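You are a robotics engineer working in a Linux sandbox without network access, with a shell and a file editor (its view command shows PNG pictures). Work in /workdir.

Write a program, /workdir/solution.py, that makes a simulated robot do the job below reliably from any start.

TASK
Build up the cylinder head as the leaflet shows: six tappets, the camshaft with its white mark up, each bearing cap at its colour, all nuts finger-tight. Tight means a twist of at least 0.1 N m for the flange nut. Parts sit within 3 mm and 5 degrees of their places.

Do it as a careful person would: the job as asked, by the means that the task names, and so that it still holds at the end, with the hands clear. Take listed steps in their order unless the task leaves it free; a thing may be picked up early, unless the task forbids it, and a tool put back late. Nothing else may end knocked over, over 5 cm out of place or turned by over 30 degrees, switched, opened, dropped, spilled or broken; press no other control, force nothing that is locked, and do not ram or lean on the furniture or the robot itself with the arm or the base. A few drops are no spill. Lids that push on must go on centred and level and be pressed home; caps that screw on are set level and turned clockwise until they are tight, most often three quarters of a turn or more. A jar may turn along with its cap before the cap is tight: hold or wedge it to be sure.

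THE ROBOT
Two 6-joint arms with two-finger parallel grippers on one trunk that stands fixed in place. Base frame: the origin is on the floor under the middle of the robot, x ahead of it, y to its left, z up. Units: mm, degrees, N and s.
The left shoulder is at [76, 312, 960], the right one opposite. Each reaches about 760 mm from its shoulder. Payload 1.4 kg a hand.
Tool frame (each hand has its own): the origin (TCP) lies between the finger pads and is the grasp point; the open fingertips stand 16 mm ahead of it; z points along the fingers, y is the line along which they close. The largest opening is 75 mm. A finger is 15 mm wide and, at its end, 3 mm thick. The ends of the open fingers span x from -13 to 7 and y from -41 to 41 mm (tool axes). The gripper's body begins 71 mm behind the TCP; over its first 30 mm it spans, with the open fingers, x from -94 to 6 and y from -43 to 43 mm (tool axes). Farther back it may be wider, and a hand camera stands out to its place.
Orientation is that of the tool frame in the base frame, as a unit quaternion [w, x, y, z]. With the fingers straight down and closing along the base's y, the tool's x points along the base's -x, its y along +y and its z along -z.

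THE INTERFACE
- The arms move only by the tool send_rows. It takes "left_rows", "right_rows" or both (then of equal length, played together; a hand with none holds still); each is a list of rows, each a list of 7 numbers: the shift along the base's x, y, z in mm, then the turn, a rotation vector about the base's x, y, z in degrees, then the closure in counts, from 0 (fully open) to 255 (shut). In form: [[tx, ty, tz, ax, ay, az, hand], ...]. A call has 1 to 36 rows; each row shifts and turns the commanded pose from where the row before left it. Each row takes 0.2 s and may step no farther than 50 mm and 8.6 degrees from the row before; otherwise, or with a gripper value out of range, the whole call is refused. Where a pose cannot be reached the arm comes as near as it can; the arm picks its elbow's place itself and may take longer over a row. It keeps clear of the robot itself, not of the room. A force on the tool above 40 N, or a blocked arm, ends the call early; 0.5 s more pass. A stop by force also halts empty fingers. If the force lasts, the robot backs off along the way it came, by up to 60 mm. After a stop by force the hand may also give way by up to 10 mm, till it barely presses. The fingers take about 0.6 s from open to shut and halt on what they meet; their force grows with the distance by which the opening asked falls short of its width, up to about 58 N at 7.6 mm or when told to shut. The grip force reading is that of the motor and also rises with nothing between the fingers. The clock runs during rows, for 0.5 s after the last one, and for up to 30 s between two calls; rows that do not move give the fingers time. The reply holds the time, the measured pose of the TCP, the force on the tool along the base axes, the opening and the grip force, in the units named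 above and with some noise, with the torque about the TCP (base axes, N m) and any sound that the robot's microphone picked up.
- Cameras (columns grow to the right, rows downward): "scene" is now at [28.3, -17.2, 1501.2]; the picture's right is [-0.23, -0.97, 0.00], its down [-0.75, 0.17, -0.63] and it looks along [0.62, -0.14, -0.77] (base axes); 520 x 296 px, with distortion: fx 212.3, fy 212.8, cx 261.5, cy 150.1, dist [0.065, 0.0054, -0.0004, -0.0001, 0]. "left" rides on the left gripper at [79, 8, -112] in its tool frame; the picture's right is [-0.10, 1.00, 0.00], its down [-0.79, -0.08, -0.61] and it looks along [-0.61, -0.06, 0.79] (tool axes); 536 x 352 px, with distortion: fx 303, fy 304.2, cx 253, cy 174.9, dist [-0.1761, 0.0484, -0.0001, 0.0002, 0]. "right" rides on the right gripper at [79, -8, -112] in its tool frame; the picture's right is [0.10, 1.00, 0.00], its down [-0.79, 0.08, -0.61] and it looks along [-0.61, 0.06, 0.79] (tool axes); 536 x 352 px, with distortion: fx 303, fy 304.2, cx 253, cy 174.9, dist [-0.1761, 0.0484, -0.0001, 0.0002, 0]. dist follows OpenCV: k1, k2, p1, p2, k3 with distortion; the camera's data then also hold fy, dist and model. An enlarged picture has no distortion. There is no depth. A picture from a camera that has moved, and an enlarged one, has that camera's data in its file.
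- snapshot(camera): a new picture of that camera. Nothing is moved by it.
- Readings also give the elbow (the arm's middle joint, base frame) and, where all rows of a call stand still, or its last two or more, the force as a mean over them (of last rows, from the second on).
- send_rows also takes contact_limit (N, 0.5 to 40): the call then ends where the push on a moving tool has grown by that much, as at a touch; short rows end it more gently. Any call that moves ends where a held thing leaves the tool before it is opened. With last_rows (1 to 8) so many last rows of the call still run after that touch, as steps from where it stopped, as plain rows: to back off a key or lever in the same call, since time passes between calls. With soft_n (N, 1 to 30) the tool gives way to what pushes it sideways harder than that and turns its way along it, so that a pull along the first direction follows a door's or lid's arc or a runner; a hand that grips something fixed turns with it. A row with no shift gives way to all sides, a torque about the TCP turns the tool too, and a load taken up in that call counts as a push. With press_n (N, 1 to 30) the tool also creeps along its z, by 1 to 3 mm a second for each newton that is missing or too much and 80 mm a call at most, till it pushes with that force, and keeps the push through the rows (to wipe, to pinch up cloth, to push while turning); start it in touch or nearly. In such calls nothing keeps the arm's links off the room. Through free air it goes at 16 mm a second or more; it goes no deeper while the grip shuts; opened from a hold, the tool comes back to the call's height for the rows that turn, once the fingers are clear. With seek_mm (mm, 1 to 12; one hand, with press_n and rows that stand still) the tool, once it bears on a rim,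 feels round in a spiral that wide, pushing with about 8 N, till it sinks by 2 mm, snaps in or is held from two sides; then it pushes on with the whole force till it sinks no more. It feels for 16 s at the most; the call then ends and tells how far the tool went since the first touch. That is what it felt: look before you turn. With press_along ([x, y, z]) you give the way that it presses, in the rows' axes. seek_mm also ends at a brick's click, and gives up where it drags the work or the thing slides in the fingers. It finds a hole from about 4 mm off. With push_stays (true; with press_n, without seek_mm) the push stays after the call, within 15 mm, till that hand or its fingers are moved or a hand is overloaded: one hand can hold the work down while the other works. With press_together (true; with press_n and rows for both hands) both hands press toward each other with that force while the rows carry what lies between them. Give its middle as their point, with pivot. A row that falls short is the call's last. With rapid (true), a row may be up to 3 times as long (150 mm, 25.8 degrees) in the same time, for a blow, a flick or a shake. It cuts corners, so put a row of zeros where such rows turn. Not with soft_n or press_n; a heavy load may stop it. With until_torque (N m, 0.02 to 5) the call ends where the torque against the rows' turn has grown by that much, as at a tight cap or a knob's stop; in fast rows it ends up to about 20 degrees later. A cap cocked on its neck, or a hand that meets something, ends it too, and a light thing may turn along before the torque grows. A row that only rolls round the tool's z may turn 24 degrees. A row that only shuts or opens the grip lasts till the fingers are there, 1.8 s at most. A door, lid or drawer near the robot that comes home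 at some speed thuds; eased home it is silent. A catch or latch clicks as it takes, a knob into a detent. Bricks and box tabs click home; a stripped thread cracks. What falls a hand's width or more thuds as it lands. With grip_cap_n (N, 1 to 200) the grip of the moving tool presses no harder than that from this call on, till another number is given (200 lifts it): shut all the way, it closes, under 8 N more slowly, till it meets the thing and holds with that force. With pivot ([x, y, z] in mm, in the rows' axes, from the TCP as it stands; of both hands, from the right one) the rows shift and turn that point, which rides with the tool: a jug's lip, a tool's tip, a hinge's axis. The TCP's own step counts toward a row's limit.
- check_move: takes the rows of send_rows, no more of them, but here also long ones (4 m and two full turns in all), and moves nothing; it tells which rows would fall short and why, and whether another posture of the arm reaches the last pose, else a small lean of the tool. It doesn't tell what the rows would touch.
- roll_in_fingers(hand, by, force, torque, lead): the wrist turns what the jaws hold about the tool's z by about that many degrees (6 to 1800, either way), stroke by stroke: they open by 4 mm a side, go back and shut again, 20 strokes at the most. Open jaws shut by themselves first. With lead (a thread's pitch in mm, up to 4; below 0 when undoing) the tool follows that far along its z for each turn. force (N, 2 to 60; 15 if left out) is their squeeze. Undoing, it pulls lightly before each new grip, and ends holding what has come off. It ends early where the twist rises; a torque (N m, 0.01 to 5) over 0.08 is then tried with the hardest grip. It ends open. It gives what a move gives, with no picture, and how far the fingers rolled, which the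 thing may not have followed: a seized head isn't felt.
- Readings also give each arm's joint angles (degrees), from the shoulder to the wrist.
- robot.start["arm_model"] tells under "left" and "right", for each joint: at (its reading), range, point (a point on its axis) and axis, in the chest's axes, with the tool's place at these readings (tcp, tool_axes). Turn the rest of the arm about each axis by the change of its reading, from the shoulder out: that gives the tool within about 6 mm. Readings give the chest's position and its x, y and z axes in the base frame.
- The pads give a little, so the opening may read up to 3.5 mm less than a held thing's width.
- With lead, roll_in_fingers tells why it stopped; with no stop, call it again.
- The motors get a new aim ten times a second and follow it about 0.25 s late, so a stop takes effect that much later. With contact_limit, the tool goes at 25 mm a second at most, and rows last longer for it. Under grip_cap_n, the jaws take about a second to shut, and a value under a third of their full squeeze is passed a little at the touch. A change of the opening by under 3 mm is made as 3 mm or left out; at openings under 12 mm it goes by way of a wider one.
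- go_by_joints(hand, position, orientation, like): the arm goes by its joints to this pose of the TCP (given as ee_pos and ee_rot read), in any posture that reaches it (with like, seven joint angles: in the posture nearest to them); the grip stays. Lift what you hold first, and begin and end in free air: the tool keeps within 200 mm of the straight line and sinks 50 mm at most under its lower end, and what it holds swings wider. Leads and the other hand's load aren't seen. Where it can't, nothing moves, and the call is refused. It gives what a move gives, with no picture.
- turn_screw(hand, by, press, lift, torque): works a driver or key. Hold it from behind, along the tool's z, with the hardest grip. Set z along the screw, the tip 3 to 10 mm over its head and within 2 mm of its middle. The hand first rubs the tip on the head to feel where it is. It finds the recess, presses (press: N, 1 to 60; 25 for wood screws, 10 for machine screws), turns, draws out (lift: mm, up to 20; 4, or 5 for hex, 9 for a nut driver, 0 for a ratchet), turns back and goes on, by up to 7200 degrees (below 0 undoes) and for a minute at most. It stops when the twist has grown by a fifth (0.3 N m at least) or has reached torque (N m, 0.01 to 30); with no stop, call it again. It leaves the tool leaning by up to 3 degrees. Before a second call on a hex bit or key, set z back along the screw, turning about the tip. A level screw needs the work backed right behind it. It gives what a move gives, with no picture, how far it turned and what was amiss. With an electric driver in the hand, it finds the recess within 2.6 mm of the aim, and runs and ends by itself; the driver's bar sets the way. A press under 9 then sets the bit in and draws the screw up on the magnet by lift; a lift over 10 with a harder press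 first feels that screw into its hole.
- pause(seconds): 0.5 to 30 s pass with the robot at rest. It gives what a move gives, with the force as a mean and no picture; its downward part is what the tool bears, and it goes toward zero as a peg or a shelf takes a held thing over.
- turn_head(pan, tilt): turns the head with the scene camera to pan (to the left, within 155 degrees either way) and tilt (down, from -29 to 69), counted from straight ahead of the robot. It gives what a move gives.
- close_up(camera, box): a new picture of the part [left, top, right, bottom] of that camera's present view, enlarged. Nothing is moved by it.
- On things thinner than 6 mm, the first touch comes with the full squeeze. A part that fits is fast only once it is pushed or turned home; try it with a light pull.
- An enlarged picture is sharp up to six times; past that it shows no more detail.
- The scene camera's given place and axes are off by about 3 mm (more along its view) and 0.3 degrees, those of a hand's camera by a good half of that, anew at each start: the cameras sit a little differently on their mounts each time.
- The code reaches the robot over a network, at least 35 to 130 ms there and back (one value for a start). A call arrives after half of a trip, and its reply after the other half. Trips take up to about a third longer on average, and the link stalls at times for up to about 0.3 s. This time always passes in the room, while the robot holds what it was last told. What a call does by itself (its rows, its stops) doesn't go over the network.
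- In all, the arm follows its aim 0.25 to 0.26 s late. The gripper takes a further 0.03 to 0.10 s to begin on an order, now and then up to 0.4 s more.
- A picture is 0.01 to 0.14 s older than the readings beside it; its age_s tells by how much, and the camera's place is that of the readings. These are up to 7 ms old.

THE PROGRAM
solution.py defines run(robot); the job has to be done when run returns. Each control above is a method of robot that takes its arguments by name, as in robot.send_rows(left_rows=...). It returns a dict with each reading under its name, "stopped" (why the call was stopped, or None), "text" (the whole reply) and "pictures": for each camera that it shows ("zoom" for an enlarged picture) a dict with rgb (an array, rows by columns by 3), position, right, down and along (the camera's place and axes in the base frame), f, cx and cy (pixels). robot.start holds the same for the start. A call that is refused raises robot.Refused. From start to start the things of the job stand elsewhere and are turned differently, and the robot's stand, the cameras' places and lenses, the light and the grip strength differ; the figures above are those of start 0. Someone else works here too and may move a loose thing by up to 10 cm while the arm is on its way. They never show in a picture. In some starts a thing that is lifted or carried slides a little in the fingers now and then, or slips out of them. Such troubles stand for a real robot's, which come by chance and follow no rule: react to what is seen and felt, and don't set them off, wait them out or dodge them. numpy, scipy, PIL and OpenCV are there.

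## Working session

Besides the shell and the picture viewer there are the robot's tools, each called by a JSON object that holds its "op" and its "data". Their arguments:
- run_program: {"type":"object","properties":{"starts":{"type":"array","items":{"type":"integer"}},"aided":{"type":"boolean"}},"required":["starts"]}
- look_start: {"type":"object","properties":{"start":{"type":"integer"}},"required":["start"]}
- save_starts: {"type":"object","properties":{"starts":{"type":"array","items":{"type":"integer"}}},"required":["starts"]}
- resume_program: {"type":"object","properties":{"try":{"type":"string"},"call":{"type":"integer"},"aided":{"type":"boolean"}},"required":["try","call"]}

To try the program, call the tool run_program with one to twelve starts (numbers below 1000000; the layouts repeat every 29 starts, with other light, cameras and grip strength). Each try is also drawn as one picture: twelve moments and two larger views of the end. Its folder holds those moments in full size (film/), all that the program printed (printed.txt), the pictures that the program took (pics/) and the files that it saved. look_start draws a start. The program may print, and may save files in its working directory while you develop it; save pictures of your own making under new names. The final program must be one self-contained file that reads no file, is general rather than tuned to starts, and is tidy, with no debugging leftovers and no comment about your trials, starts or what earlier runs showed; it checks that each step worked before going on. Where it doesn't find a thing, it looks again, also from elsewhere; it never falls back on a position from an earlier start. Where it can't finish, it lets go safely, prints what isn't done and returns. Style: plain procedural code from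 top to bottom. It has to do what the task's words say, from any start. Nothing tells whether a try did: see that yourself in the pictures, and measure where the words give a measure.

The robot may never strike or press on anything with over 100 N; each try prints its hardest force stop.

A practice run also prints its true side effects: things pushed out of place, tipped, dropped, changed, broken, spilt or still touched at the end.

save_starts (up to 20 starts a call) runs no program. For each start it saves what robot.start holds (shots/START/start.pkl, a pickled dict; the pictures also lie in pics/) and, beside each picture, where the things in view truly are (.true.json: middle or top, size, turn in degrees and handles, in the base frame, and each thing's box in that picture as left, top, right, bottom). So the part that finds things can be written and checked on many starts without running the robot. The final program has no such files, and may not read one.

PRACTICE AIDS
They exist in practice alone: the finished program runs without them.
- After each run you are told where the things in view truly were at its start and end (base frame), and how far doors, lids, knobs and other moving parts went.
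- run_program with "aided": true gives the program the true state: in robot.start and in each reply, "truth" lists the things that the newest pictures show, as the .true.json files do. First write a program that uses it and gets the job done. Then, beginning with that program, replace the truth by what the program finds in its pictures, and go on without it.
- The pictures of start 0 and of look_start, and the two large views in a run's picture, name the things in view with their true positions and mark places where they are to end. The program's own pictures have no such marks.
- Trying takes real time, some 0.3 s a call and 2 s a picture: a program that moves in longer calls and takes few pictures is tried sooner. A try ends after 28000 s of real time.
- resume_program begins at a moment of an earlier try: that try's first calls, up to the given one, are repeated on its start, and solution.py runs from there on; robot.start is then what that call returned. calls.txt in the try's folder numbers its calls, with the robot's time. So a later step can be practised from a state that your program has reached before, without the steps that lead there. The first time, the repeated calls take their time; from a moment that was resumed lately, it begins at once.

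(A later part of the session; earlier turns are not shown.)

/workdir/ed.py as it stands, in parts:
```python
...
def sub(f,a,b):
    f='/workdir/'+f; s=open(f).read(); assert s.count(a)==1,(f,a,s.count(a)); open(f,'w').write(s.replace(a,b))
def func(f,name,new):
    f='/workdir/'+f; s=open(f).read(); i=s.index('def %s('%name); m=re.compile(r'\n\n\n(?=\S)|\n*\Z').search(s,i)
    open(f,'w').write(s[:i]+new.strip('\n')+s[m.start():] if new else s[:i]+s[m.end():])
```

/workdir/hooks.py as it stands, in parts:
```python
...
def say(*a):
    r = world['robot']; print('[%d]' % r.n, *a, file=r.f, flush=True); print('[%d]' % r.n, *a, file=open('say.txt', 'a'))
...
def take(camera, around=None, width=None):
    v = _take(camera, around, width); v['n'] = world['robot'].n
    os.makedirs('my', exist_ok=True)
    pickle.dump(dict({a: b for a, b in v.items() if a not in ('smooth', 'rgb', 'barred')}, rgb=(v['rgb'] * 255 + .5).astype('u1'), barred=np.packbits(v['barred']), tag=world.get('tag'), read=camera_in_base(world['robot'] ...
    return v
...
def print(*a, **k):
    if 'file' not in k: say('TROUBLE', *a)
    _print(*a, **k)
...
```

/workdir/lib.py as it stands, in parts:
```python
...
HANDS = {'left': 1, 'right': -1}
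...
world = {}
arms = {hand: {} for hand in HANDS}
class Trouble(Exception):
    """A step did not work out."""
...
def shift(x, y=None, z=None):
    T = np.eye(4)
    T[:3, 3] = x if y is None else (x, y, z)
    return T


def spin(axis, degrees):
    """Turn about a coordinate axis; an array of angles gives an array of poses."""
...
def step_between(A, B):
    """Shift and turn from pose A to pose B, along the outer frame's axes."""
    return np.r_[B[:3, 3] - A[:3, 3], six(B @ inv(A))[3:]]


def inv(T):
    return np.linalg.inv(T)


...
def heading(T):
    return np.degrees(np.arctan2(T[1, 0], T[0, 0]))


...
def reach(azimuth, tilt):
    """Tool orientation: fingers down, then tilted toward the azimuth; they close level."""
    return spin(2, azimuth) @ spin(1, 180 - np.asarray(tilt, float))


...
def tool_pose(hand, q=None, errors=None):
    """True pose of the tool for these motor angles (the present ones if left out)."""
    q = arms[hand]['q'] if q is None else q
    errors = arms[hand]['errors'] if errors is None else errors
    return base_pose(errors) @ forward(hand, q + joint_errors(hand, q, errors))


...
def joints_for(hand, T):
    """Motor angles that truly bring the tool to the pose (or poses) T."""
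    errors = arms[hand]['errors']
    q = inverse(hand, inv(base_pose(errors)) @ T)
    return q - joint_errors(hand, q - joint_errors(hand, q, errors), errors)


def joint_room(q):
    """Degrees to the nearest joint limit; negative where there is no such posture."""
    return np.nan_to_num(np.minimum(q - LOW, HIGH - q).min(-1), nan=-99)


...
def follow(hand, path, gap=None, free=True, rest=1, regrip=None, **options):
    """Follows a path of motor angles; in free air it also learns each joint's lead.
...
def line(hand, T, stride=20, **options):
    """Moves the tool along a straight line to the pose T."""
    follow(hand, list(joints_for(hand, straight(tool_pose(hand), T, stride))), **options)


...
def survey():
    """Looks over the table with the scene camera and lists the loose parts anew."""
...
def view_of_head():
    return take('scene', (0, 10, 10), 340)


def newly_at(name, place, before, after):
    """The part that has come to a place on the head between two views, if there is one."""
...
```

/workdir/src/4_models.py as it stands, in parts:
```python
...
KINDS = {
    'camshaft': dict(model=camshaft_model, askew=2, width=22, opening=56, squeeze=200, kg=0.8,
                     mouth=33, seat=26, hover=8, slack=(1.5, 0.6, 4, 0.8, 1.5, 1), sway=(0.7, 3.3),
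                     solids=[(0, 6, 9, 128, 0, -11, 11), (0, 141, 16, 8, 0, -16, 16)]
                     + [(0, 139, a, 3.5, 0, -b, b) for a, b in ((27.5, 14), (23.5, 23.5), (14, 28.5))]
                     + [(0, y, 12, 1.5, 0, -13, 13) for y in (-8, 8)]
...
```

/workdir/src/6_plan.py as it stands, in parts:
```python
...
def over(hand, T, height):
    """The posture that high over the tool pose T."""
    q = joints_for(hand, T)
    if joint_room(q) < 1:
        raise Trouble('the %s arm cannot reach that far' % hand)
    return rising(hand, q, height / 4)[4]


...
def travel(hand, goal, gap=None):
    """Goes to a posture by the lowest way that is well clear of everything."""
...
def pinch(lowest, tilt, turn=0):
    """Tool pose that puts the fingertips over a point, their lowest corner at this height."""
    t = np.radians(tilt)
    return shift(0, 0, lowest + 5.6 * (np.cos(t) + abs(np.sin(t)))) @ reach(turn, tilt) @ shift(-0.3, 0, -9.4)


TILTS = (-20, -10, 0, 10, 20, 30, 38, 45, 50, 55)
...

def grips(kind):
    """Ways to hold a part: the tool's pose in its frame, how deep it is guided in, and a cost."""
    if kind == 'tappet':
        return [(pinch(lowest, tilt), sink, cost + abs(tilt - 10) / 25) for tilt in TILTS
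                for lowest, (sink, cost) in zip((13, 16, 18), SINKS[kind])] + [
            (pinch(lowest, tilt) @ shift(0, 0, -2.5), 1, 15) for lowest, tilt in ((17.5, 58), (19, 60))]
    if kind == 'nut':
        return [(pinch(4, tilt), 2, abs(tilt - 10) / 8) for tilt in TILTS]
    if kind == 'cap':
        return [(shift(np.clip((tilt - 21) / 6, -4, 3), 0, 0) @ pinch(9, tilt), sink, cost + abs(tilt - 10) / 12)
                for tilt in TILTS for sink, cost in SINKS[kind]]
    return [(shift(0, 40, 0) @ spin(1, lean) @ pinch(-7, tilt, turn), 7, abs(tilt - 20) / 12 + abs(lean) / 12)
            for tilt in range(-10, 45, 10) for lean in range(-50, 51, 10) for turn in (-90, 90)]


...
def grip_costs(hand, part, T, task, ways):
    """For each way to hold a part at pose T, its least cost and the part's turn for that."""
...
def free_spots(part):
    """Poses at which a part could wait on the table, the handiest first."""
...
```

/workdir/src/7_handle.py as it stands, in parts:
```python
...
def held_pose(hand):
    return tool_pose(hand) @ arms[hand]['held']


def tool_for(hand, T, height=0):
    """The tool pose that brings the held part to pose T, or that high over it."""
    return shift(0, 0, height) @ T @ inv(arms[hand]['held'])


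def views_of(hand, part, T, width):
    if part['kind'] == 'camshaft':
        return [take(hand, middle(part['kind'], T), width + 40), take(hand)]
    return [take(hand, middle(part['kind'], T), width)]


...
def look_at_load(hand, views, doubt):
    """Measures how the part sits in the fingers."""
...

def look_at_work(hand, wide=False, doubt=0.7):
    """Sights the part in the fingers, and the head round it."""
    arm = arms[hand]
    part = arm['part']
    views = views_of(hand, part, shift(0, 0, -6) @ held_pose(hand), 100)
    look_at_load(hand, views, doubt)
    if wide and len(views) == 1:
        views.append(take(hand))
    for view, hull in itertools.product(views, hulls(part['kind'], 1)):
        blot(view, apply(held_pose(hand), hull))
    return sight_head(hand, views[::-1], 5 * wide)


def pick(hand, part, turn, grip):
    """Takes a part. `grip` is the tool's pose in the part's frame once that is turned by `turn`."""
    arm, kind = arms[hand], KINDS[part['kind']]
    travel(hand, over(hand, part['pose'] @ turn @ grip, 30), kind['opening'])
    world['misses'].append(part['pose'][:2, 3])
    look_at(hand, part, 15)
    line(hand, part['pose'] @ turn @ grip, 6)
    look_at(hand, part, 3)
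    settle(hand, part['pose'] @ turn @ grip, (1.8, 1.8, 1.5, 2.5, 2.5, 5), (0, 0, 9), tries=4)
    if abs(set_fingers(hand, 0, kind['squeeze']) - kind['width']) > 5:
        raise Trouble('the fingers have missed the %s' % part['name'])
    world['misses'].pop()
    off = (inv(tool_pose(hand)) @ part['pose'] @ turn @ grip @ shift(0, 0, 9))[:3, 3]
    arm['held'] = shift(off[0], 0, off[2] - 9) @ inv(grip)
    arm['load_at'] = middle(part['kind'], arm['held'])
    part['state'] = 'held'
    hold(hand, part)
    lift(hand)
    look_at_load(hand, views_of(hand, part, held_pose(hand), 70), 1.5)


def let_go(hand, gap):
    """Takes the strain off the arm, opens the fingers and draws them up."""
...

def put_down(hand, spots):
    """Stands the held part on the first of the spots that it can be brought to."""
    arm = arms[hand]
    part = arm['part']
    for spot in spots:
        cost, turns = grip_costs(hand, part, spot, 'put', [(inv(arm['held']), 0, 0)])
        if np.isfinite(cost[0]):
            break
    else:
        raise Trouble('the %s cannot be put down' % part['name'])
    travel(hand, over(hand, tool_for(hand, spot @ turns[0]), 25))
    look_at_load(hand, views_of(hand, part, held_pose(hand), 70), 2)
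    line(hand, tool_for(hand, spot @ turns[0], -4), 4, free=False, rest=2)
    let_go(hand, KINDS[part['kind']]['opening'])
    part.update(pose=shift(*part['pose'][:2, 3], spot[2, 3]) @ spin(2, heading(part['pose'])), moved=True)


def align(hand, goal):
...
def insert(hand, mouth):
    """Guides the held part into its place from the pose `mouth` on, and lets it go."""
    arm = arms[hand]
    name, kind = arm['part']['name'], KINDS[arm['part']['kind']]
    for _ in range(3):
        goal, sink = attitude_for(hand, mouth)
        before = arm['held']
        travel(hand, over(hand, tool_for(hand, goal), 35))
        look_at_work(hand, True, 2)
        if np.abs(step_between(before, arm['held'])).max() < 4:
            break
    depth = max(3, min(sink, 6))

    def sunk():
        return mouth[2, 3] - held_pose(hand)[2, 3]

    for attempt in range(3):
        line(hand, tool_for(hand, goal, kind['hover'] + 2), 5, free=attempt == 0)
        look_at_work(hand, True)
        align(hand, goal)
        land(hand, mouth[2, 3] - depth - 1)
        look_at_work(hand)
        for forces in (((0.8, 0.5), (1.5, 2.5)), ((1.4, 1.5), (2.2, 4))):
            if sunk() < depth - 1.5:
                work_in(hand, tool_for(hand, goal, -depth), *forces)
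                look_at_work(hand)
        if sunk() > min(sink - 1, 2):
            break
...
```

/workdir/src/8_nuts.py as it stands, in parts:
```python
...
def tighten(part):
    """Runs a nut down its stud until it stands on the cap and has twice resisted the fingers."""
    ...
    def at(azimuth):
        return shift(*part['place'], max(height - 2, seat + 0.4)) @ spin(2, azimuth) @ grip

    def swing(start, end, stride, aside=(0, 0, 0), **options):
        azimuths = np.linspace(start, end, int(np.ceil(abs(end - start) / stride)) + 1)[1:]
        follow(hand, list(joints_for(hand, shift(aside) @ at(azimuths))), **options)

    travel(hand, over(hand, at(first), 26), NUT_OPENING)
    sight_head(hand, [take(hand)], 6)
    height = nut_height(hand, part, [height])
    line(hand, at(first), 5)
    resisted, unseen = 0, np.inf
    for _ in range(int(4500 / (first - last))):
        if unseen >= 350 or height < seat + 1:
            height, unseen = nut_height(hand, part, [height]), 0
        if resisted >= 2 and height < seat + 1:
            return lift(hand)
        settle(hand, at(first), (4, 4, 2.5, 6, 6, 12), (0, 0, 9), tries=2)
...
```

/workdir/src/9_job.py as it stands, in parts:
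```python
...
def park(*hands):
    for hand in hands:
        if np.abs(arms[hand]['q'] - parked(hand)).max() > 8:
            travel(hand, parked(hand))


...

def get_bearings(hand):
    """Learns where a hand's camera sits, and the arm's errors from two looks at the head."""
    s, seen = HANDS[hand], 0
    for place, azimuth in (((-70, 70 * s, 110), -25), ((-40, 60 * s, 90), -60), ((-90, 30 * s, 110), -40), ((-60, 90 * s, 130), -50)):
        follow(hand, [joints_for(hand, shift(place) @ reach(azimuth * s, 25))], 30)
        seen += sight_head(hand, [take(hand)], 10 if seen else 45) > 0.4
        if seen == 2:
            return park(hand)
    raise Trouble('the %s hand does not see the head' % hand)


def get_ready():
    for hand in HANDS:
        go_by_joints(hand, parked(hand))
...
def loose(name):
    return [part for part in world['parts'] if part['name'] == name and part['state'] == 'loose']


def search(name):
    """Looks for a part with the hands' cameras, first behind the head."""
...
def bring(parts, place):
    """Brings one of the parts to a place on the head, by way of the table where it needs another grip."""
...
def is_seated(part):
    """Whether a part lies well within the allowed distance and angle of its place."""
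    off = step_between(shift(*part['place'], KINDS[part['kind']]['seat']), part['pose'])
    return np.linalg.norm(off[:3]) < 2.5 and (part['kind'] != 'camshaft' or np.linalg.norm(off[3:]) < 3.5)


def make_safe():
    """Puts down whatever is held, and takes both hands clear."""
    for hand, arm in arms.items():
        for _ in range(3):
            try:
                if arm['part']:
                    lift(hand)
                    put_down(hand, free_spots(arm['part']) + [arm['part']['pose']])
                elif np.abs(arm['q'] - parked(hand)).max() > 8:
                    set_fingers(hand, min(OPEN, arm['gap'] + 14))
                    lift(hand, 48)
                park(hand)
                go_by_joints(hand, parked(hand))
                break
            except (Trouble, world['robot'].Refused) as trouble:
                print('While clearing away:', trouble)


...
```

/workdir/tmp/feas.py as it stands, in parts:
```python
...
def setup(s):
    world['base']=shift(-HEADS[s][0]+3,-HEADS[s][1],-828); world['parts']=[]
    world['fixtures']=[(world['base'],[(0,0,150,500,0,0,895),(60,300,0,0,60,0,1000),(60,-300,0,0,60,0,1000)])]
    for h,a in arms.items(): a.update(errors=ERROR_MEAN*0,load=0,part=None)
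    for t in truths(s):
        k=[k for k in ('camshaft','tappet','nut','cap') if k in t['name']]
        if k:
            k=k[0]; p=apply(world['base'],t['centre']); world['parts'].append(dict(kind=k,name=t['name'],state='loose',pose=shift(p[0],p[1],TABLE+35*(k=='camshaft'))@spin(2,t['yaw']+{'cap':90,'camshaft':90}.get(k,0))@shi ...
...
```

```bash
cd /workdir && cat hooks.py exp_0.py exp_p.py dig.py lg.py tmp/v.py ed.py dv.py py; cat tmp/r.py tmp/feas.py
```

```text
# ======== development hooks
import os, pickle, time
np.set_printoptions(precision=2, suppress=True, linewidth=200)
class Logged:
    def __init__(s, r): s.r = r; s.start = r.start; s.Refused = r.Refused; s.n = 0; s.last = r.start; s.f = open('log.txt', 'w'); s.t0 = time.time()
    def __getattr__(s, name):
        def call(**k):
            r = getattr(s.r, name)(**k); s.n += 1
            if 'left_ee_pos' in r: s.last = r
            s.reply = r
            brief = {a: (len(b) if a.endswith('rows') and not a.startswith('last') else b) for a, b in k.items()}
            hs = [h for h in HANDS if h + '_rows' in k or k.get('hand') == h]
            extra = [l for l in r['text'].split('\n') if not l.startswith(('time', 'left', 'right', 'chest', 'head'))]
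            print(s.n, name, brief, 't', r.get('time'), *[(r.get(h + '_ee_pos'), r.get(h + '_wrist_force'), r.get(h + '_torque'), r.get(h + '_finger_gap'), r.get(h + '_grip_force')) for h in hs], extra if name != 'close_up' else '', file=s.f, flush=True)
            return r
        return call
def say(*a):
    r = world['robot']; print('[%d]' % r.n, *a, file=r.f, flush=True); print('[%d]' % r.n, *a, file=open('say.txt', 'a'))
_take = take
def take(camera, around=None, width=None):
    v = _take(camera, around, width); v['n'] = world['robot'].n
    os.makedirs('my', exist_ok=True)
    pickle.dump(dict({a: b for a, b in v.items() if a not in ('smooth', 'rgb', 'barred')}, rgb=(v['rgb'] * 255 + .5).astype('u1'), barred=np.packbits(v['barred']), tag=world.get('tag'), read=camera_in_base(world['robot'].reply['pictures']['zoom']), q=arms.get(camera, {}).get('q'), fitted=list(world.get('fitted', []))), open('my/%04d.pkl' % v['n'], 'wb'))
    return v
def traced(name, show):
    f = globals()[name]
    def g(*a, **k):
        world['tag'] = name; t0 = time.process_time(); r = f(*a, **k); say(name, *show(r, *a), *['cpu %.0f' % (time.process_time() - t0)] * (time.process_time() - t0 > 3)); return r
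    globals()[name] = g
def hp(h):
    if not arms[h]['part']: return tool_pose(h)[:3, 3]
    T = held_pose(h); return six(T @ spin(2, -heading(T) if arms[h]['part']['kind'] in ROUND else -180 * (abs(heading(T)) > 90)))
def tilt_of(T): return round(np.degrees(np.arctan2(-T[2, 0], -T[2, 2])))
def lead_now(h): return np.linalg.norm((forward(h, arms[h]['aim']) - forward(h, arms[h]['read']))[:3, 3])
traced('look_at', lambda r, h, p, w: (round(r, 2), six(p['pose'])))
traced('look_at_work', lambda r, h, *a: (round(r, 2), hp(h)))
traced('look_at_load', lambda r, h, *a: (round(r, 2), arms[h]['held'][:3, 3]))
traced('settle', lambda r, h, *a: (round(r, 2), hp(h)))
traced('land', lambda r, h, *a: (hp(h), arms[h]['aim'] - arms[h]['q']))
traced('work_in', lambda r, h, *a: (hp(h), arms[h]['aim'] - arms[h]['q']))
traced('set_fingers', lambda r, h, *a: (r,))
traced('pick', lambda r, h, *a: (six(inv(arms[h]['held'])),))
traced('let_go', lambda r, h, *a: ())
traced('put_down', lambda r, h, *a: ())
traced('nut_height', lambda r, *a: (round(r, 1),))
traced('find_fingers', lambda r, h: (r, six(arms[h]['mount'])))
traced('find_head', lambda r: (six(inv(world['base'])),))
traced('newly_at', lambda r, *a: (None if r is None else six(r['pose']),))
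traced('vantage', lambda r, s: (s, r[0], r[0] and six(tool_pose(*r))))
traced('recognise', lambda r, *a: ({k: [p['pose'][:2, 3].round().astype(int).tolist() for p in world['parts'] if p['kind'] == k and p['state'] == 'loose'] for k in KINDS}, 'leaflet' in world['fixtures'] and six(world['fixtures']['leaflet'][0])[[0, 1, 5]].round()))
traced('route', lambda r, ps, m: ('=====', r[0]['name'], r[0]['pose'][:2, 3].round(), '->', m[:2, 3], r[1], 'az', round(heading(r[0]['pose'] @ r[2] @ r[3] @ spin(1, 180))), 'tilt', tilt_of(r[3]), 'via', None if r[4] is None else r[4][:2, 3].round()))
traced('attitude_for', lambda r, h, m: ('az', round(heading(r[0])), 'sink', r[1]))
traced('stroke_for', lambda r, p: ('=====', r[0], tilt_of(r[1]), int(r[2]), int(r[3])))
_nudge = nudge
def nudge(h, change):
    q = arms[h]['q']; _nudge(h, change); say('nudge', change, arms[h]['q'] - q)
_send = send
def send(h, commands, **k):
    heavy = arms[h]['load'] > HEAVY
    try: _send(h, commands, **k)
    finally:
        if heavy: say('lead', round(np.linalg.norm((forward(h, commands[-1][0]) - forward(h, arms[h]['read']))[:3, 3])), commands[-1][0] - arms[h]['read'])
_print = print
def print(*a, **k):
    if 'file' not in k: say('TROUBLE', *a)
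    _print(*a, **k)
_wake = wake
def wake(robot): _wake(Logged(robot))
_install = install
def install(name, place):
    os.makedirs('states', exist_ok=True); n = world['robot'].n
    pickle.dump(({k: v for k, v in world.items() if k != 'robot'}, arms), open('states/%04d.pkl' % n, 'wb')); say('STEP', name, place, world['robot'].last.get('time'))
    _install(name, place)
def load(robot, path):
    w, a = pickle.load(open(path, 'rb')); world.update(w, robot=Logged(robot))
    for h in HANDS: arms[h].update(a[h])
STEPS[:] = [('camshaft', (0, 0)), ('red cap', (0, 80))]
import sys,glob,re
for run in sorted(glob.glob('runs/%s*'%sys.argv[1])):
    print('#',run); line=''; ins=[]
    def flush():
        global line,ins
        if ins: line+=' | nut z '+' '.join(ins) if len(ins)>1 else ' | '+ins[0]
        if line: print(re.sub(r'\s+',' ',line).replace('[ ','[').replace('np.float64',''))
        line='';ins=[]
    nut=False
    for l in open(run+'/say.txt'):
        w=l.split(); 
        if len(w)<2 or not l.startswith('['): continue
        k=w[1]
        if k in('route','stroke_for'): flush(); nut=k=='stroke_for'; line=w[0]+' '+' '.join(w[3:]).replace(' via None','')
        elif k=='attitude_for': line+=' >az%s s%s '%(w[3],w[5])
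        elif k=='land': line+='L'
        elif k=='work_in': line+='w'
        elif k=='put_down': line+=' D'
        elif k=='vantage': line+=' V'
        elif k=='nut_height': ins.append(w[2])
        elif k=='newly_at' and w[2]=='None': line+=' | None'
        elif k=='newly_at':
            v=[float(x) for x in re.findall(r'-?\d+\.?\d*(?:e-?\d+)?',l.split('newly_at')[1])]
            line+=' | z%.1f'%v[2]+(' %s'%[round(x,1) for x in v] if 'camshaft' in line else '')
        elif k in('TROUBLE','NOTE'): line+=' !!'+w[0]+' '.join(w[2:])[:110]
    flush()
import sys,glob,re
run=glob.glob('runs/%s*'%sys.argv[1])[0]; a,b=int(sys.argv[2]),int(sys.argv[3]); calls=len(sys.argv)>4
for l in open(run+'/log.txt'):
    m=re.match(r'\[?(\d+)',l)
    if m and a<=int(m.group(1))<=b and 'close_up' not in l and (calls or l[0]=='['):
        print(re.sub(r'\s+',' ',l).replace('[ ','[').replace('send_rows ','').replace("'",'').replace(', ',' ').replace('look_at_',''))
from dv import *
import sys
run=glob.glob('runs/%s*'%sys.argv[1])[0]; ns=[int(a) for a in sys.argv[3:]]; cols=int(sys.argv[2])
have=sorted(int(f[-8:-4]) for f in glob.glob(run+'/my/*.pkl'))
ns=[min(have,key=lambda k:abs(k-n)) for n in ns]
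mont([draw(myview(run+"/my/%04d.pkl"%n),(),min(1.3,3/cols),n) for n in ns],'tmp/a.png',cols)
import re
def sub(f,a,b):
    f='/workdir/'+f; s=open(f).read(); assert s.count(a)==1,(f,a,s.count(a)); open(f,'w').write(s.replace(a,b))
def func(f,name,new):
    f='/workdir/'+f; s=open(f).read(); i=s.index('def %s('%name); m=re.compile(r'\n\n\n(?=\S)|\n*\Z').search(s,i)
    open(f,'w').write(s[:i]+new.strip('\n')+s[m.start():] if new else s[:i]+s[m.end():])
import sys; sys.path.insert(0,'/workdir')
import lib; from lib import *
import json,pickle,glob
from mont import mont
np.set_printoptions(precision=2,suppress=True,linewidth=200)
def finish(v):
    v['rgb']=np.asarray(v['rgb'],'f4')/255; v['smooth']=cv2.GaussianBlur(np.sqrt(v['rgb']),(0,0),.7); H,W=v['rgb'].shape[:2]
    v['barred']=np.unpackbits(v['barred'])[:H*W].reshape(H,W) if 'barred' in v else np.zeros((H,W),'u1'); return v
def oldview(f):
    j=json.load(open(f+'.json')); return finish(dict(camera='scene',f=j['f'],centre=np.array([j['cx'],j['cy']]),rgb=cv2.imread(f+'.png')[:,:,::-1],pose=camera_in_base(j)))
def myview(f): return finish(pickle.load(open(f,'rb')))
def draw(v,items=(),sc=1.5,text=None,crop=None):
    im=cv2.resize((v['rgb'][:,:,::-1]*255).astype('u1'),None,fx=sc,fy=sc,interpolation=cv2.INTER_CUBIC); pts=[]
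    for k,(model,T) in enumerate(items):
        uv=outline_in(v,model,T)[1] if callable(model) else project(v,apply(T,model)); pts.append(uv)
        for u in uv: cv2.circle(im,tuple(np.clip((u+.5)*sc*16-8,-1e6,1e6).astype(int)),14,[(0,255,0),(255,0,255),(0,0,255),(255,255,0)][k%4],-1,cv2.LINE_AA,4)
    if crop: im=cv2.getRectSubPix(im,crop,tuple(((pts[0].max(0)+pts[0].min(0))/2*sc).astype(float)))
    if v['camera']!='scene': im=im[::-1,::-1].copy()
    if text is not None: cv2.putText(im,str(text),(4,16),0,.5,(0,255,255),1)
    return im
def truths(s):
    T={}
    for c in ['scene','left','right']:
        for t in json.load(open(f'/workdir/shots/{s%29}/pics/000_{c}.true.json'))['things']: T[(t['name'],tuple(t['centre']))]=t
    return list(T.values())
def bundle(items,make,g,doubt,stages=((2.5,1.5),(1.5,1),(1,),(1,),(1,)),reg=.05,fixed=()):
    """items: list of [views,start,T]; make(g,item)->model. Refines the params g."""
    keys=[k for k in g if k not in fixed]
    for blurs in stages:
        N=np.eye(len(keys))*reg; rhs=np.zeros(len(keys)); sups=[]
        for it in items:
            model=make(g,it); it[2],cov,sup=fit(it[0],model,it[1],doubt,it[2],blurs); T=it[2]; sups.append(sup); A=[];B=[];b=[];blur=blurs[-1]
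            for v in it[0]:
                M=inv(v['pose'])@T; eye=inv(M)[:3,3]; E=model(eye); pts,uv,n=outline_in(v,model,T)
                if len(pts)<4: continue
                idx=np.abs(E[None,:,:3]-pts[:,None]).sum(2).argmin(1); dP=[]
                for k in keys:
                    E2=make({**g,k:g[k]+1e-4},it)(eye); dP.append((E2[idx,:3]-pts)/1e-4 if len(E2)==len(E) else 0*pts)
                off,w=edges_near(v,uv,n,int(2*blur+1.5)); vo=w*np.exp(-.5*(off/blur)**2); r=off[np.arange(len(off)),vo.argmax(1)]; sw=np.sqrt(vo.max(1))[:,None]/blur
                seen=apply(M,pts); sl=np.c_[n,-(n*seen[:,:2]).sum(1)/seen[:,2]]*v['f']/seen[:,2:]@M[:3,:3]
                A.append(np.c_[sl,np.radians(np.cross(pts,sl))]*sw); B.append(np.einsum('kij,ij->ik',np.clip(dP,-50,50),sl)*sw); b.append(r*sw[:,0])
            if not A: continue
            L=np.linalg.cholesky(inv(doubt)).T
            A=np.vstack(A+[L]);B=np.vstack(B+[np.zeros((6,len(keys)))]);b=np.concatenate(b+[-L@six(inv(it[1])@T)]); Q=np.linalg.qr(A)[0]; B=B-Q@(Q.T@B); N+=B.T@B; rhs+=B.T@b
        for k,x in zip(keys,np.linalg.solve(N,rhs)): g[k]+=x
    print({k:round(float(x),2) for k,x in g.items()},'support',np.round(sups,2))
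    return g
world.update(parts=[],fixtures={},misses=[])
def view7(n):
    v=pickle.load(open('/workdir/runs/007_start16/my/%03d.pkl'%n,'rb'))
    return finish(dict(camera=v['cam'],f=v['f'],centre=np.array([v['cx'],v['cy']]),rgb=v['rgb'],pose=camera_in_base(v),n=n))
#!/bin/bash
# ./py script.py [args]: runs with /workdir on the path, output trimmed
cd /workdir; PYTHONPATH=$PYTHONPATH:/workdir python3 "$@" 2>&1 | cut -c1-260 | head -${N:-70}
from tmp.feas import *
for s in map(int,sys.argv[1:]):
    setup(s); t0=time.time(); out=''
    world['fixtures']=[(world['base'],[(0,0,172,500,0,0,860),(60,300,0,0,60,0,1000),(60,-300,0,0,60,0,1000)])]
    for kind,places in (('tappet',[(0,y) for y in BORES]),('camshaft',[(0,0)]),('cap',[(0,80),(0,0),(0,-80)]),('nut',[(x,y) for y in (80,0,-80) for x in (24,-24)])):
      out+=' '+kind[:3]+':'
      for pl in places:
        m=shift(*pl,KINDS[kind]['mouth']); o=' '
        for k in range(2):
          ps=[p for p in world['parts'] if p['kind']==kind and p['state']=='loose']
          if not ps: o+='none'; break
          try: p,h,turn,g,spot=route(ps,m)
          except Trouble as e: o+='FAIL%s'%[(*apply(inv(world['base']),p['pose'][:3,3])[:2].round().tolist(),round(heading(p['pose']))) for p in ps]; break
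          o+='%s%d'%(h[0],tilt_of(g))
          if spot is None: p.update(state='fitted',pose=shift(*pl,KINDS[kind]['seat']),place=pl); break
          p.update(pose=spot,moved=True)
        if kind=='nut' and p['state']=='fitted':
            try: r=stroke_for(p); o+='/%d'%(r[2]-r[3])
            except Trouble as e: o+='/FAIL'
        out+=o
    print(s,out,'%.0fs'%(time.time()-t0),flush=True)
from dv import *
import time,sys
HEADS=[(636,-50),(537,-103),(480,0),(528,-5),(528,45),(572,-5),(578,5),(525,-105),(470,-50),(480,-50),(480,0),(480,-160),(525,3),(478,-50),(472,-48),(575,-50),(475,-50),(525,-97),(478,0),(528,-50),(430,-103),(530,100),(522,5),(523,-100),(478,-50),(478,-47),(525,-100),(527,57),(480,-155)]
def setup(s):
    world['base']=shift(-HEADS[s][0]+3,-HEADS[s][1],-828); world['parts']=[]
    world['fixtures']=[(world['base'],[(0,0,150,500,0,0,895),(60,300,0,0,60,0,1000),(60,-300,0,0,60,0,1000)])]
    for h,a in arms.items(): a.update(errors=ERROR_MEAN*0,load=0,part=None)
    for t in truths(s):
        k=[k for k in ('camshaft','tappet','nut','cap') if k in t['name']]
        if k:
            k=k[0]; p=apply(world['base'],t['centre']); world['parts'].append(dict(kind=k,name=t['name'],state='loose',pose=shift(p[0],p[1],TABLE+35*(k=='camshaft'))@spin(2,t['yaw']+{'cap':90,'camshaft':90}.get(k,0))@shift(0,-14*(k=='camshaft'),0)))
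def tilt_of(T): return round(np.degrees(np.arctan2(-T[2,0],-T[2,2])))
if __name__=='__main__':
  for s in (2,3,5,0,11,21):
    setup(s); part=dict(kind='tappet'); G=grips('tappet'); print('start',s,HEADS[s]); t0=time.time()
    for h in HANDS:
        out=[]
        for y in BORES:
            c,T=grip_costs(h,part,shift(0,y,0),False); k=c.argmin()
            out.append('%4.1f az%4d t%3d s%2d'%(c[k],heading(T[k]),tilt_of(G[k][0]),G[k][1]) if c[k]<99 else ' '*20)
        print(' ',h[0],' | '.join(out))
  print(time.time()-t0,len(finger_points(26,2)),len(finger_points(26,6)),len(BODY))
```

```bash
cd /workdir && cat > tmp/e1.py <<'EOF'
from ed import *
func('src/9_job.py','get_bearings','''
def get_bearings(hand):
    """Learns an arm's errors from two looks at the head, with the arm well short of its full length."""
    s, seen = HANDS[hand], 0
    for place, azimuth in (((-70, 70 * s, 110), -25), ((-40, 60 * s, 90), -60), ((-90, 30 * s, 110), -40), ((-60, 90 * s, 130), -50)):
        ways = [shift(place) @ spin(2, azimuth * s) @ shift(-back, 0, 0) @ reach(0, 25) for back in range(0, 240, 10)]
        ways = joints_for(hand, np.array(ways))
        follow(hand, [ways[np.minimum(joint_room(ways), 22).argmax()]], 30, rest=3)
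        seen += sight_head(hand, [take(hand)], 18 if seen else 45) > 0.4
        if seen == 2:
            return park(hand)
    raise Trouble('the %s hand does not see the head' % hand)
''')
sub('src/7_handle.py',"return sight_head(hand, views[::-1], 5 * wide)","return sight_head(hand, views[::-1], within)")
sub('src/7_handle.py','''def look_at_work(hand, wide=False, doubt=0.7):
    """Sights the part in the fingers, and the head round it."""''','''def look_at_work(hand, within=0, doubt=0.7):
    """Sights the part in the fingers, and the head round it; that is searched for `within` so many mm."""''')
sub('src/7_handle.py',"if wide and len(views) == 1:","if within and len(views) == 1:")
sub('src/7_handle.py','''        look_at_work(hand, True, 2)
        if np.abs(step_between(before, arm['held'])).max() < 4:
            break
''','''        if look_at_work(hand, 18, 2) > 0.4 and np.abs(step_between(before, arm['held'])).max() < 4:
            break
''')
sub('src/7_handle.py',"        look_at_work(hand, True)\n","        if look_at_work(hand, 8) < 0.4:\n            raise Trouble('the %s hand does not see the head' % hand)\n")
sub('src/7_handle.py',"    part['state'] = 'held'\n","    part.update(state='held', pose=part['pose'] @ turn)\n")
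func('src/7_handle.py','put_down','''
def put_down(hand, spots):
    """Stands the held part on the first of the spots that it can be brought to, or else where it was taken."""
    arm = arms[hand]
    part = arm['part']
    goal = part['pose']
    for spot in spots:
        cost, turns = grip_costs(hand, part, shift(0, 0, 2) @ spot, 'put', [(inv(arm['held']), 0, 0)])
        if np.isfinite(cost[0]):
            goal = spot @ turns[0]
            break
    travel(hand, over(hand, tool_for(hand, goal), 25))
    look_at_load(hand, views_of(hand, part, held_pose(hand), 70), 2)
    line(hand, tool_for(hand, goal, -4), 4, free=False, rest=2)
    let_go(hand, KINDS[part['kind']]['opening'])
    part.update(pose=shift(*part['pose'][:2, 3], goal[2, 3]) @ spin(2, heading(part['pose'])), moved=True)
''')
sub('src/8_nuts.py',"sight_head(hand, [take(hand)], 6)\n","if sight_head(hand, [take(hand)], 18) < 0.4:\n        raise Trouble('the %s hand does not see the head' % hand)\n")
sub('src/6_plan.py','''def grips(kind):
    """Ways to hold a part: the tool's pose in its frame, how deep it is guided in, and a cost."""
''','''def grips(kind):
    """Ways to hold a part: the tool's pose in its frame, how deep it is guided in, and a cost."""
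    steep = {tilt: max(0, tilt - 30) ** 2 / 40 for tilt in TILTS}
''')
sub('src/6_plan.py',"cost + abs(tilt - 10) / 25) for tilt in TILTS","cost + abs(tilt - 10) / 25 + steep[tilt] / 4) for tilt in TILTS")
sub('src/6_plan.py',"(pinch(lowest, tilt) @ shift(0, 0, -2.5), 1, 15)","(pinch(lowest, tilt) @ shift(0, 0, -2.5), 1, 19)")
sub('src/6_plan.py',"abs(tilt - 10) / 8) for","abs(tilt - 10) / 8 + steep[tilt]) for")
sub('src/6_plan.py',"cost + abs(tilt - 10) / 12)\n","cost + abs(tilt - 10) / 12 + steep[tilt])\n")
sub('src/9_job.py',"put_down(hand, free_spots(arm['part']) + [arm['part']['pose']])","put_down(hand, free_spots(arm['part']))")
func('src/9_job.py','install','''
def install(name, place):
    """Keeps at one part until the scene camera shows it in its place."""
    before, tight, searches = view_of_head(), name != 'nut', 0
    for attempt in range(16):
        try:
            park(*HANDS)
            part = newly_at(name, place, before, view_of_head()) if attempt else None
            world['parts'] = [other for other in world['parts'] if other.get('place') != place or other['state'] == 'fitted'] + [part] * bool(part)
            if part and tight and is_seated(part):
                part.update(state='fitted', pose=shift(*place, KINDS[part['kind']]['seat']))
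                return
            if part and name == 'nut':
                tighten(part)
                tight = True
            else:
                searches += not (part or loose(name))
                bring([part] if part else loose(name) or search(name), place)
        except (Trouble, world['robot'].Refused) as trouble:
            print('At the %s: %s' % (name, trouble))
            make_safe()
            survey()
            if any(arm['part'] for arm in arms.values()) or (searches > 2 and not loose(name)):
                break
    raise Trouble('the %s could not be fitted' % name)
''')
EOF
./py tmp/e1.py && cat >> hooks.py <<'EOF'
_sight = sight_head
def sight_head(h, views, within=0):
    e0, d0, t0 = arms[h]['errors'].copy(), arms[h]['doubt'].copy(), tool_pose(h)
    r = _sight(h, views, within); de = arms[h]['errors'] - e0
    say('sight', h, within, round(r, 2), step_between(t0, tool_pose(h)).round(1), 'chi', round(de @ inv(d0) @ de, 1), 'q', arms[h]['q'].round())
    return r
EOF
cat exp_0.py; cat > tmp/gb.py <<'EOF'
from tmp.feas import *
for s in (0,5,6,20,11,21):
    setup(s)
    for hand in HANDS:
        sg=HANDS[hand]; o=[]
        for place, azimuth in (((-70, 70 * sg, 110), -25), ((-40, 60 * sg, 90), -60), ((-90, 30 * sg, 110), -40), ((-60, 90 * sg, 130), -50)):
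            ways = [shift(place) @ spin(2, azimuth * sg) @ shift(-back, 0, 0) @ reach(0, 25) for back in range(0, 240, 10)]
            ways = joints_for(hand, np.array(ways)); k=np.minimum(joint_room(ways), 22).argmax()
            o.append('%3d %s'%(k*10,ways[k].round().astype(int)))
        print(s,hand[0],*o)
EOF
./mk.sh exp_0.py && ./py tmp/gb.py
```

```text
0 l  50 [30 48 48 60 92  4] 100 [ 21  51  46  63  74 -37]  50 [32 49 45 61 87 -7]  70 [ 22  46  46  66  79 -26]
0 r  10 [19 47 49 59 88 -5]  70 [ 12  50  48  65  72 -45]  10 [ 23  47  50  60  83 -15]  50 [ 12  42  52  65  75 -35]
5 l   0 [28 38 64 53 91  3]   0 [ 26  52  45  63  76 -32]   0 [33 39 62 54 87 -6]   0 [ 24  41  55  62  79 -24]
5 r   0 [27 37 66 52 91  2]   0 [ 25  50  48  62  76 -33]   0 [32 38 64 53 87 -7]   0 [ 23  39  57  61  79 -25]
6 l   0 [27 39 63 53 91  2]  10 [ 24  49  49  61  76 -34]   0 [31 39 62 54 86 -8]   0 [ 23  41  54  62  79 -25]
6 r   0 [28 40 61 54 91  3]  10 [ 25  51  47  62  76 -33]   0 [32 41 59 55 87 -7]   0 [ 24  42  52  63  79 -24]
20 l   0 [ 50  27  82  49 100  23]   0 [ 45  33  77  46  84 -13]   0 [54 30 77 49 96 13]   0 [45 23 82 50 88 -4]
20 r   0 [ 23  -1 116  40  89  -2]   0 [ 20   9 109  42  74 -38]   0 [ 30  -1 116  40  86  -9]   0 [ 16   0 110  49  76 -31]
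11 l   0 [ 50  48  47  62 100  23]  20 [ 45  49  50  57  84 -13]  20 [54 46 50 59 96 13]   0 [46 44 49 62 88 -4]
11 r   0 [ 10   6 109  41  84 -14]   0 [  8  17  99  48  71 -49]   0 [ 17   4 110  42  80 -21]   0 [  5  10  99  53  72 -43]
21 l   0 [18 19 93 43 87 -7]   0 [ 15  30  80  51  73 -42]   0 [ 23  19  93  44  83 -15]   0 [ 13  22  83  54  75 -35]
21 r   0 [41 45 53 58 97 14]  20 [ 36  49  50  58  80 -22]   0 [45 48 46 60 92  4]   0 [ 37  44  50  62  84 -12]
```

{"op": "run_program", "data": {"starts": [29,32,37,40]}}

```text
start 29: the program ran to its end; ended at 1037 s after 599 calls; force stops 0; side effects: none; picture: runs/028_start29/film.png
truly, at the start (base frame, mm): bucket tappet middle [530.0, 177.0, 752.0], turned 26.0 degrees; bucket tappet middle [591.0, 195.0, 752.0], turned -96.0 degrees; bucket tappet middle [507.0, 381.0, 752.0], turned -110.0 degrees; bucket tappet middle [704.0, 173.0, 752.0], turned 15.0 degrees; bucket tappet middle [646.0, 196.0, 752.0], turned 131.0 degrees; bucket tappet middle [603.0, 290.0, 752.0], turned -96.0 degrees; camshaft middle [429.0, -342.0, 775.0], turned -94.0 degrees; red-marked bearing cap middle [542.0, -425.0, 749.0], turned 129.0 degrees; blue-marked bearing cap middle [561.0, -317.0, 749.0], turned 53.0 degrees; flange nut middle [492.0, 103.0, 745.0], turned -146.0 degrees; flange nut middle [402.0, 340.0, 745.0], turned 18.0 degrees; flange nut middle [461.0, 249.0, 745.0], turned 62.0 degrees; flange nut middle [398.0, 93.0, 745.0], turned 1.0 degrees; flange nut middle [435.0, 205.0, 745.0], turned 135.0 degrees; flange nut middle [486.0, 298.0, 745.0], turned 30.0 degrees; camshaft cradle middle [428.0, -356.0, 757.0], turned -94.0 degrees
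truly, at the end (base frame, mm): bucket tappet middle [625.0, 10.0, 828.0], turned -37.0 degrees; bucket tappet middle [625.0, 50.0, 828.0], turned 173.0 degrees; bucket tappet middle [625.0, -30.0, 828.0], turned 160.0 degrees; bucket tappet middle [625.0, -110.0, 828.0], turned 58.0 degrees; bucket tappet middle [625.0, -70.0, 828.0], turned 78.0 degrees; bucket tappet middle [647.0, 259.0, 753.0], turned 0.0 degrees; camshaft middle [429.0, -342.0, 775.0], turned -94.0 degrees; red-marked bearing cap middle [542.0, -425.0, 749.0], turned 129.0 degrees; yellow-marked bearing cap middle [755.0, -303.0, 749.0], turned -129.0 degrees; blue-marked bearing cap middle [561.0, -317.0, 749.0], turned 53.0 degrees; flange nut middle [492.0, 103.0, 745.0], turned -146.0 degrees; flange nut middle [402.0, 340.0, 745.0], turned 18.0 degrees; flange nut middle [461.0, 249.0, 745.0], turned 62.0 degrees; flange nut middle [398.0, 93.0, 745.0], turned 1.0 degrees; flange nut middle [435.0, 205.0, 745.0], turned 135.0 degrees; camshaft cradle middle [428.0, -356.0, 757.0], turned -94.0 degrees
At the tappet: the tappet has slipped out
At the tappet: the tappet does not go in
At the tappet: the tappet is not where it was
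At the tappet: the tappet does not go in
At the tappet: the tappet is not where it was
At the tappet: the tappet is not where it was
At the tappet: no hand can bring the tappet to its place
At the tappet: no tappet is to be found
At the tappet: no tappet is to be found
Giving up: the tappet could not be fitted
Not done: the tappet at (0, -100) on the head
Not done: the camshaft at (0, 0) on the head
Not done: the red cap at (0, 80) on the head
Not done: the yellow cap at (0, 0) on the head
Not done: the blue cap at (0, -80) on the head
Not done: the nut at (24, 0) on the head
Not done: the nut at (-24, 0) on the head
Not done: the nut at (24, 80) on the head
Not done: the nut at (-24, 80) on the head
Not done: the nut at (24, -80) on the head
Not done: the nut at (-24, -80) on the head

start 32: the program ran to its end; ended at 2741 s after 1200 calls; force stops 0; side effects: none; picture: runs/028_start32/film.png
truly, at the start (base frame, mm): bucket tappet middle [519.0, 222.0, 752.0], turned -104.0 degrees; bucket tappet middle [607.0, 339.0, 752.0], turned 162.0 degrees; bucket tappet middle [399.0, 281.0, 752.0], turned -70.0 degrees; bucket tappet middle [656.0, 236.0, 752.0], turned 109.0 degrees; bucket tappet middle [780.0, 241.0, 752.0], turned -112.0 degrees; bucket tappet middle [431.0, 417.0, 752.0], turned 167.0 degrees; camshaft middle [408.0, -194.0, 775.0], turned -91.0 degrees; red-marked bearing cap middle [630.0, -237.0, 749.0], turned -131.0 degrees; yellow-marked bearing cap middle [540.0, -452.0, 749.0], turned 23.0 degrees; blue-marked bearing cap middle [544.0, -240.0, 749.0], turned -73.0 degrees; flange nut middle [478.0, 290.0, 745.0], turned -118.0 degrees; flange nut middle [358.0, 277.0, 745.0], turned -105.0 degrees; flange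 nut middle [311.0, 242.0, 745.0], turned -42.0 degrees; flange nut middle [413.0, 202.0, 745.0], turned 96.0 degrees; flange nut middle [550.0, 266.0, 745.0], turned 60.0 degrees; flange nut middle [290.0, 327.0, 745.0], turned -155.0 degrees
truly, at the end (base frame, mm): bucket tappet middle [525.0, -20.0, 828.0], turned -34.0 degrees; bucket tappet middle [525.0, 100.0, 828.0], turned 71.0 degrees; bucket tappet middle [525.0, 60.0, 828.0], turned -162.0 degrees; bucket tappet middle [525.0, -60.0, 828.0], turned 38.0 degrees; bucket tappet middle [525.0, -100.0, 828.0], turned -32.0 degrees; bucket tappet middle [525.0, 20.0, 828.0], turned 25.0 degrees; camshaft middle [525.0, 13.0, 855.0], turned -90.0 degrees; red-marked bearing cap middle [525.0, 80.0, 864.0], turned -89.0 degrees; yellow-marked bearing cap middle [525.0, 0.0, 864.0], turned 90.0 degrees; blue-marked bearing cap middle [525.0, -80.0, 864.0], turned -91.0 degrees; flange nut middle [501.0, 0.0, 879.0], turned -106.0 degrees; flange nut middle [549.0, 80.0, 879.0], turned -164.0 degrees; flange nut middle [491.0, 107.0, 835.0], turned 131.0 degrees; flange nut middle [680.0, 92.0, 747.0], turned -2.0 degrees; flange nut middle [549.0, 0.0, 879.0], turned 37.0 degrees; flange nut middle [501.0, 80.0, 879.0], turned 73.0 degrees
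At the tappet: the tappet is not where it was
At the nut: the right arm cannot reach that far
While clearing away: the right arm cannot reach that far
While clearing away: the right arm cannot reach that far
While clearing away: the right arm cannot reach that far
At the nut: the nut is not where it was
At the nut: no hand can bring the nut to its place
At the nut: no hand can bring the nut to its place
At the nut: no hand can bring the nut to its place
Giving up: the nut could not be fitted
Not done: the nut at (24, -80) on the head
Not done: the nut at (-24, -80) on the head

start 37: the program ran to its end; ended at 407 s after 232 calls; force stops 0; side effects: none; picture: runs/028_start37/film.png
truly, at the start (base frame, mm): bucket tappet middle [451.0, 184.0, 752.0], turned 103.0 degrees; bucket tappet middle [517.0, 289.0, 752.0], turned 39.0 degrees; bucket tappet middle [456.0, 293.0, 752.0], turned -44.0 degrees; bucket tappet middle [558.0, 168.0, 752.0], turned 116.0 degrees; bucket tappet middle [581.0, 319.0, 752.0], turned -53.0 degrees; camshaft middle [258.0, -293.0, 775.0], turned -90.0 degrees; red-marked bearing cap middle [352.0, -386.0, 749.0], turned 31.0 degrees; yellow-marked bearing cap middle [538.0, -508.0, 749.0], turned -5.0 degrees; blue-marked bearing cap middle [461.0, -276.0, 749.0], turned 83.0 degrees; flange nut middle [322.0, -27.0, 745.0], turned -120.0 degrees; flange nut middle [235.0, 70.0, 745.0], turned -31.0 degrees; flange nut middle [230.0, 210.0, 745.0], turned 108.0 degrees; flange nut middle [339.0, 65.0, 745.0], turned 106.0 degrees; flange nut middle [398.0, 270.0, 745.0], turned 70.0 degrees; flange nut middle [316.0, 268.0, 745.0], turned -36.0 degrees; camshaft cradle middle [258.0, -307.0, 757.0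], turned -90.0 degrees
truly, at the end (base frame, mm): bucket tappet middle [475.0, -70.0, 828.0], turned 161.0 degrees; bucket tappet middle [475.0, -110.0, 828.0], turned -19.0 degrees; bucket tappet middle [475.0, 10.0, 828.0], turned -135.0 degrees; bucket tappet middle [580.0, 11.0, 752.0], turned 170.0 degrees; bucket tappet middle [475.0, 50.0, 828.0], turned 48.0 degrees; bucket tappet middle [475.0, -30.0, 828.0], turned -164.0 degrees; camshaft middle [258.0, -293.0, 775.0], turned -90.0 degrees; red-marked bearing cap middle [352.0, -386.0, 749.0], turned 31.0 degrees; yellow-marked bearing cap middle [538.0, -508.0, 749.0], turned -5.0 degrees; blue-marked bearing cap middle [461.0, -276.0, 749.0], turned 83.0 degrees; flange nut middle [322.0, -27.0, 745.0], turned -120.0 degrees; flange nut middle [235.0, 70.0, 745.0], turned -31.0 degrees; flange nut middle [230.0, 210.0, 745.0], turned 108.0 degrees; flange nut middle [339.0, 65.0, 745.0], turned 106.0 degrees; flange nut middle [398.0, 270.0, 745.0], turned 70.0 degrees; flange nut middle [316.0, 268.0, 745.0], turned -36.0 degrees
At the tappet: no hand can bring the tappet to its place
At the tappet: no hand can bring the tappet to its place
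At the tappet: no hand can bring the tappet to its place
Giving up: the tappet could not be fitted
Not done: the tappet at (0, -100) on the head
Not done: the camshaft at (0, 0) on the head
Not done: the red cap at (0, 80) on the head
Not done: the yellow cap at (0, 0) on the head
Not done: the blue cap at (0, -80) on the head
Not done: the nut at (24, 0) on the head
Not done: the nut at (-24, 0) on the head
Not done: the nut at (24, 80) on the head
Not done: the nut at (-24, 80) on the head
Not done: the nut at (24, -80) on the head
Not done: the nut at (-24, -80) on the head

start 40: the program ran to its end; ended at 2614 s after 1134 calls; force stops 0; side effects: none; picture: runs/028_start40/film.png
truly, at the start (base frame, mm): bucket tappet middle [357.0, 28.0, 752.0], turned -21.0 degrees; bucket tappet middle [405.0, 116.0, 752.0], turned 133.0 degrees; bucket tappet middle [508.0, 191.0, 752.0], turned 65.0 degrees; bucket tappet middle [679.0, 55.0, 752.0], turned -72.0 degrees; bucket tappet middle [541.0, 70.0, 752.0], turned -71.0 degrees; bucket tappet middle [552.0, 137.0, 752.0], turned -103.0 degrees; camshaft middle [293.0, -378.0, 775.0], turned -98.0 degrees; red-marked bearing cap middle [400.0, -366.0, 749.0], turned -99.0 degrees; yellow-marked bearing cap middle [447.0, -464.0, 749.0], turned -25.0 degrees; blue-marked bearing cap middle [593.0, -405.0, 749.0], turned -148.0 degrees; flange nut middle [365.0, -66.0, 745.0], turned 96.0 degrees; flange nut middle [260.0, 49.0, 745.0], turned 146.0 degrees; flange nut middle [376.0, 234.0, 745.0], turned -14.0 degrees; flange nut middle [274.0, -90.0, 745.0], turned 175.0 degrees; flange nut middle [408.0, 173.0, 745.0], turned -31.0 degrees; flange nut middle [329.0, 122.0, 745.0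], turned 55.0 degrees
truly, at the end (base frame, mm): bucket tappet middle [475.0, -50.0, 828.0], turned -1.0 degrees; bucket tappet middle [475.0, -90.0, 828.0], turned -107.0 degrees; bucket tappet middle [475.0, -210.0, 828.0], turned -7.0 degrees; bucket tappet middle [475.0, -250.0, 828.0], turned 70.0 degrees; bucket tappet middle [475.0, -130.0, 828.0], turned -158.0 degrees; bucket tappet middle [475.0, -170.0, 828.0], turned -56.0 degrees; camshaft middle [475.0, -137.0, 855.0], turned -90.0 degrees; red-marked bearing cap middle [475.0, -70.0, 864.0], turned -90.0 degrees; yellow-marked bearing cap middle [475.0, -151.0, 864.0], turned -90.0 degrees; blue-marked bearing cap middle [475.0, -230.0, 864.0], turned -90.0 degrees; flange nut middle [499.0, -70.0, 879.0], turned 108.0 degrees; flange nut middle [499.0, -150.0, 879.0], turned 49.0 degrees; flange nut middle [499.0, -230.0, 879.0], turned -109.0 degrees; flange nut middle [451.0, -150.0, 879.0], turned 100.0 degrees; flange nut middle [451.0, -70.0, 879.0], turned -21.0 degrees; flange nut middle [444.0, -90.0, 837.0], turned -146.0 degrees
At the camshaft: the camshaft has slipped out
At the nut: the nut is not where it was
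At the nut: the nut is not where it was
At the nut: the nut is not where it was
Giving up: the nut could not be fitted
Not done: the nut at (-24, -80) on the head
```

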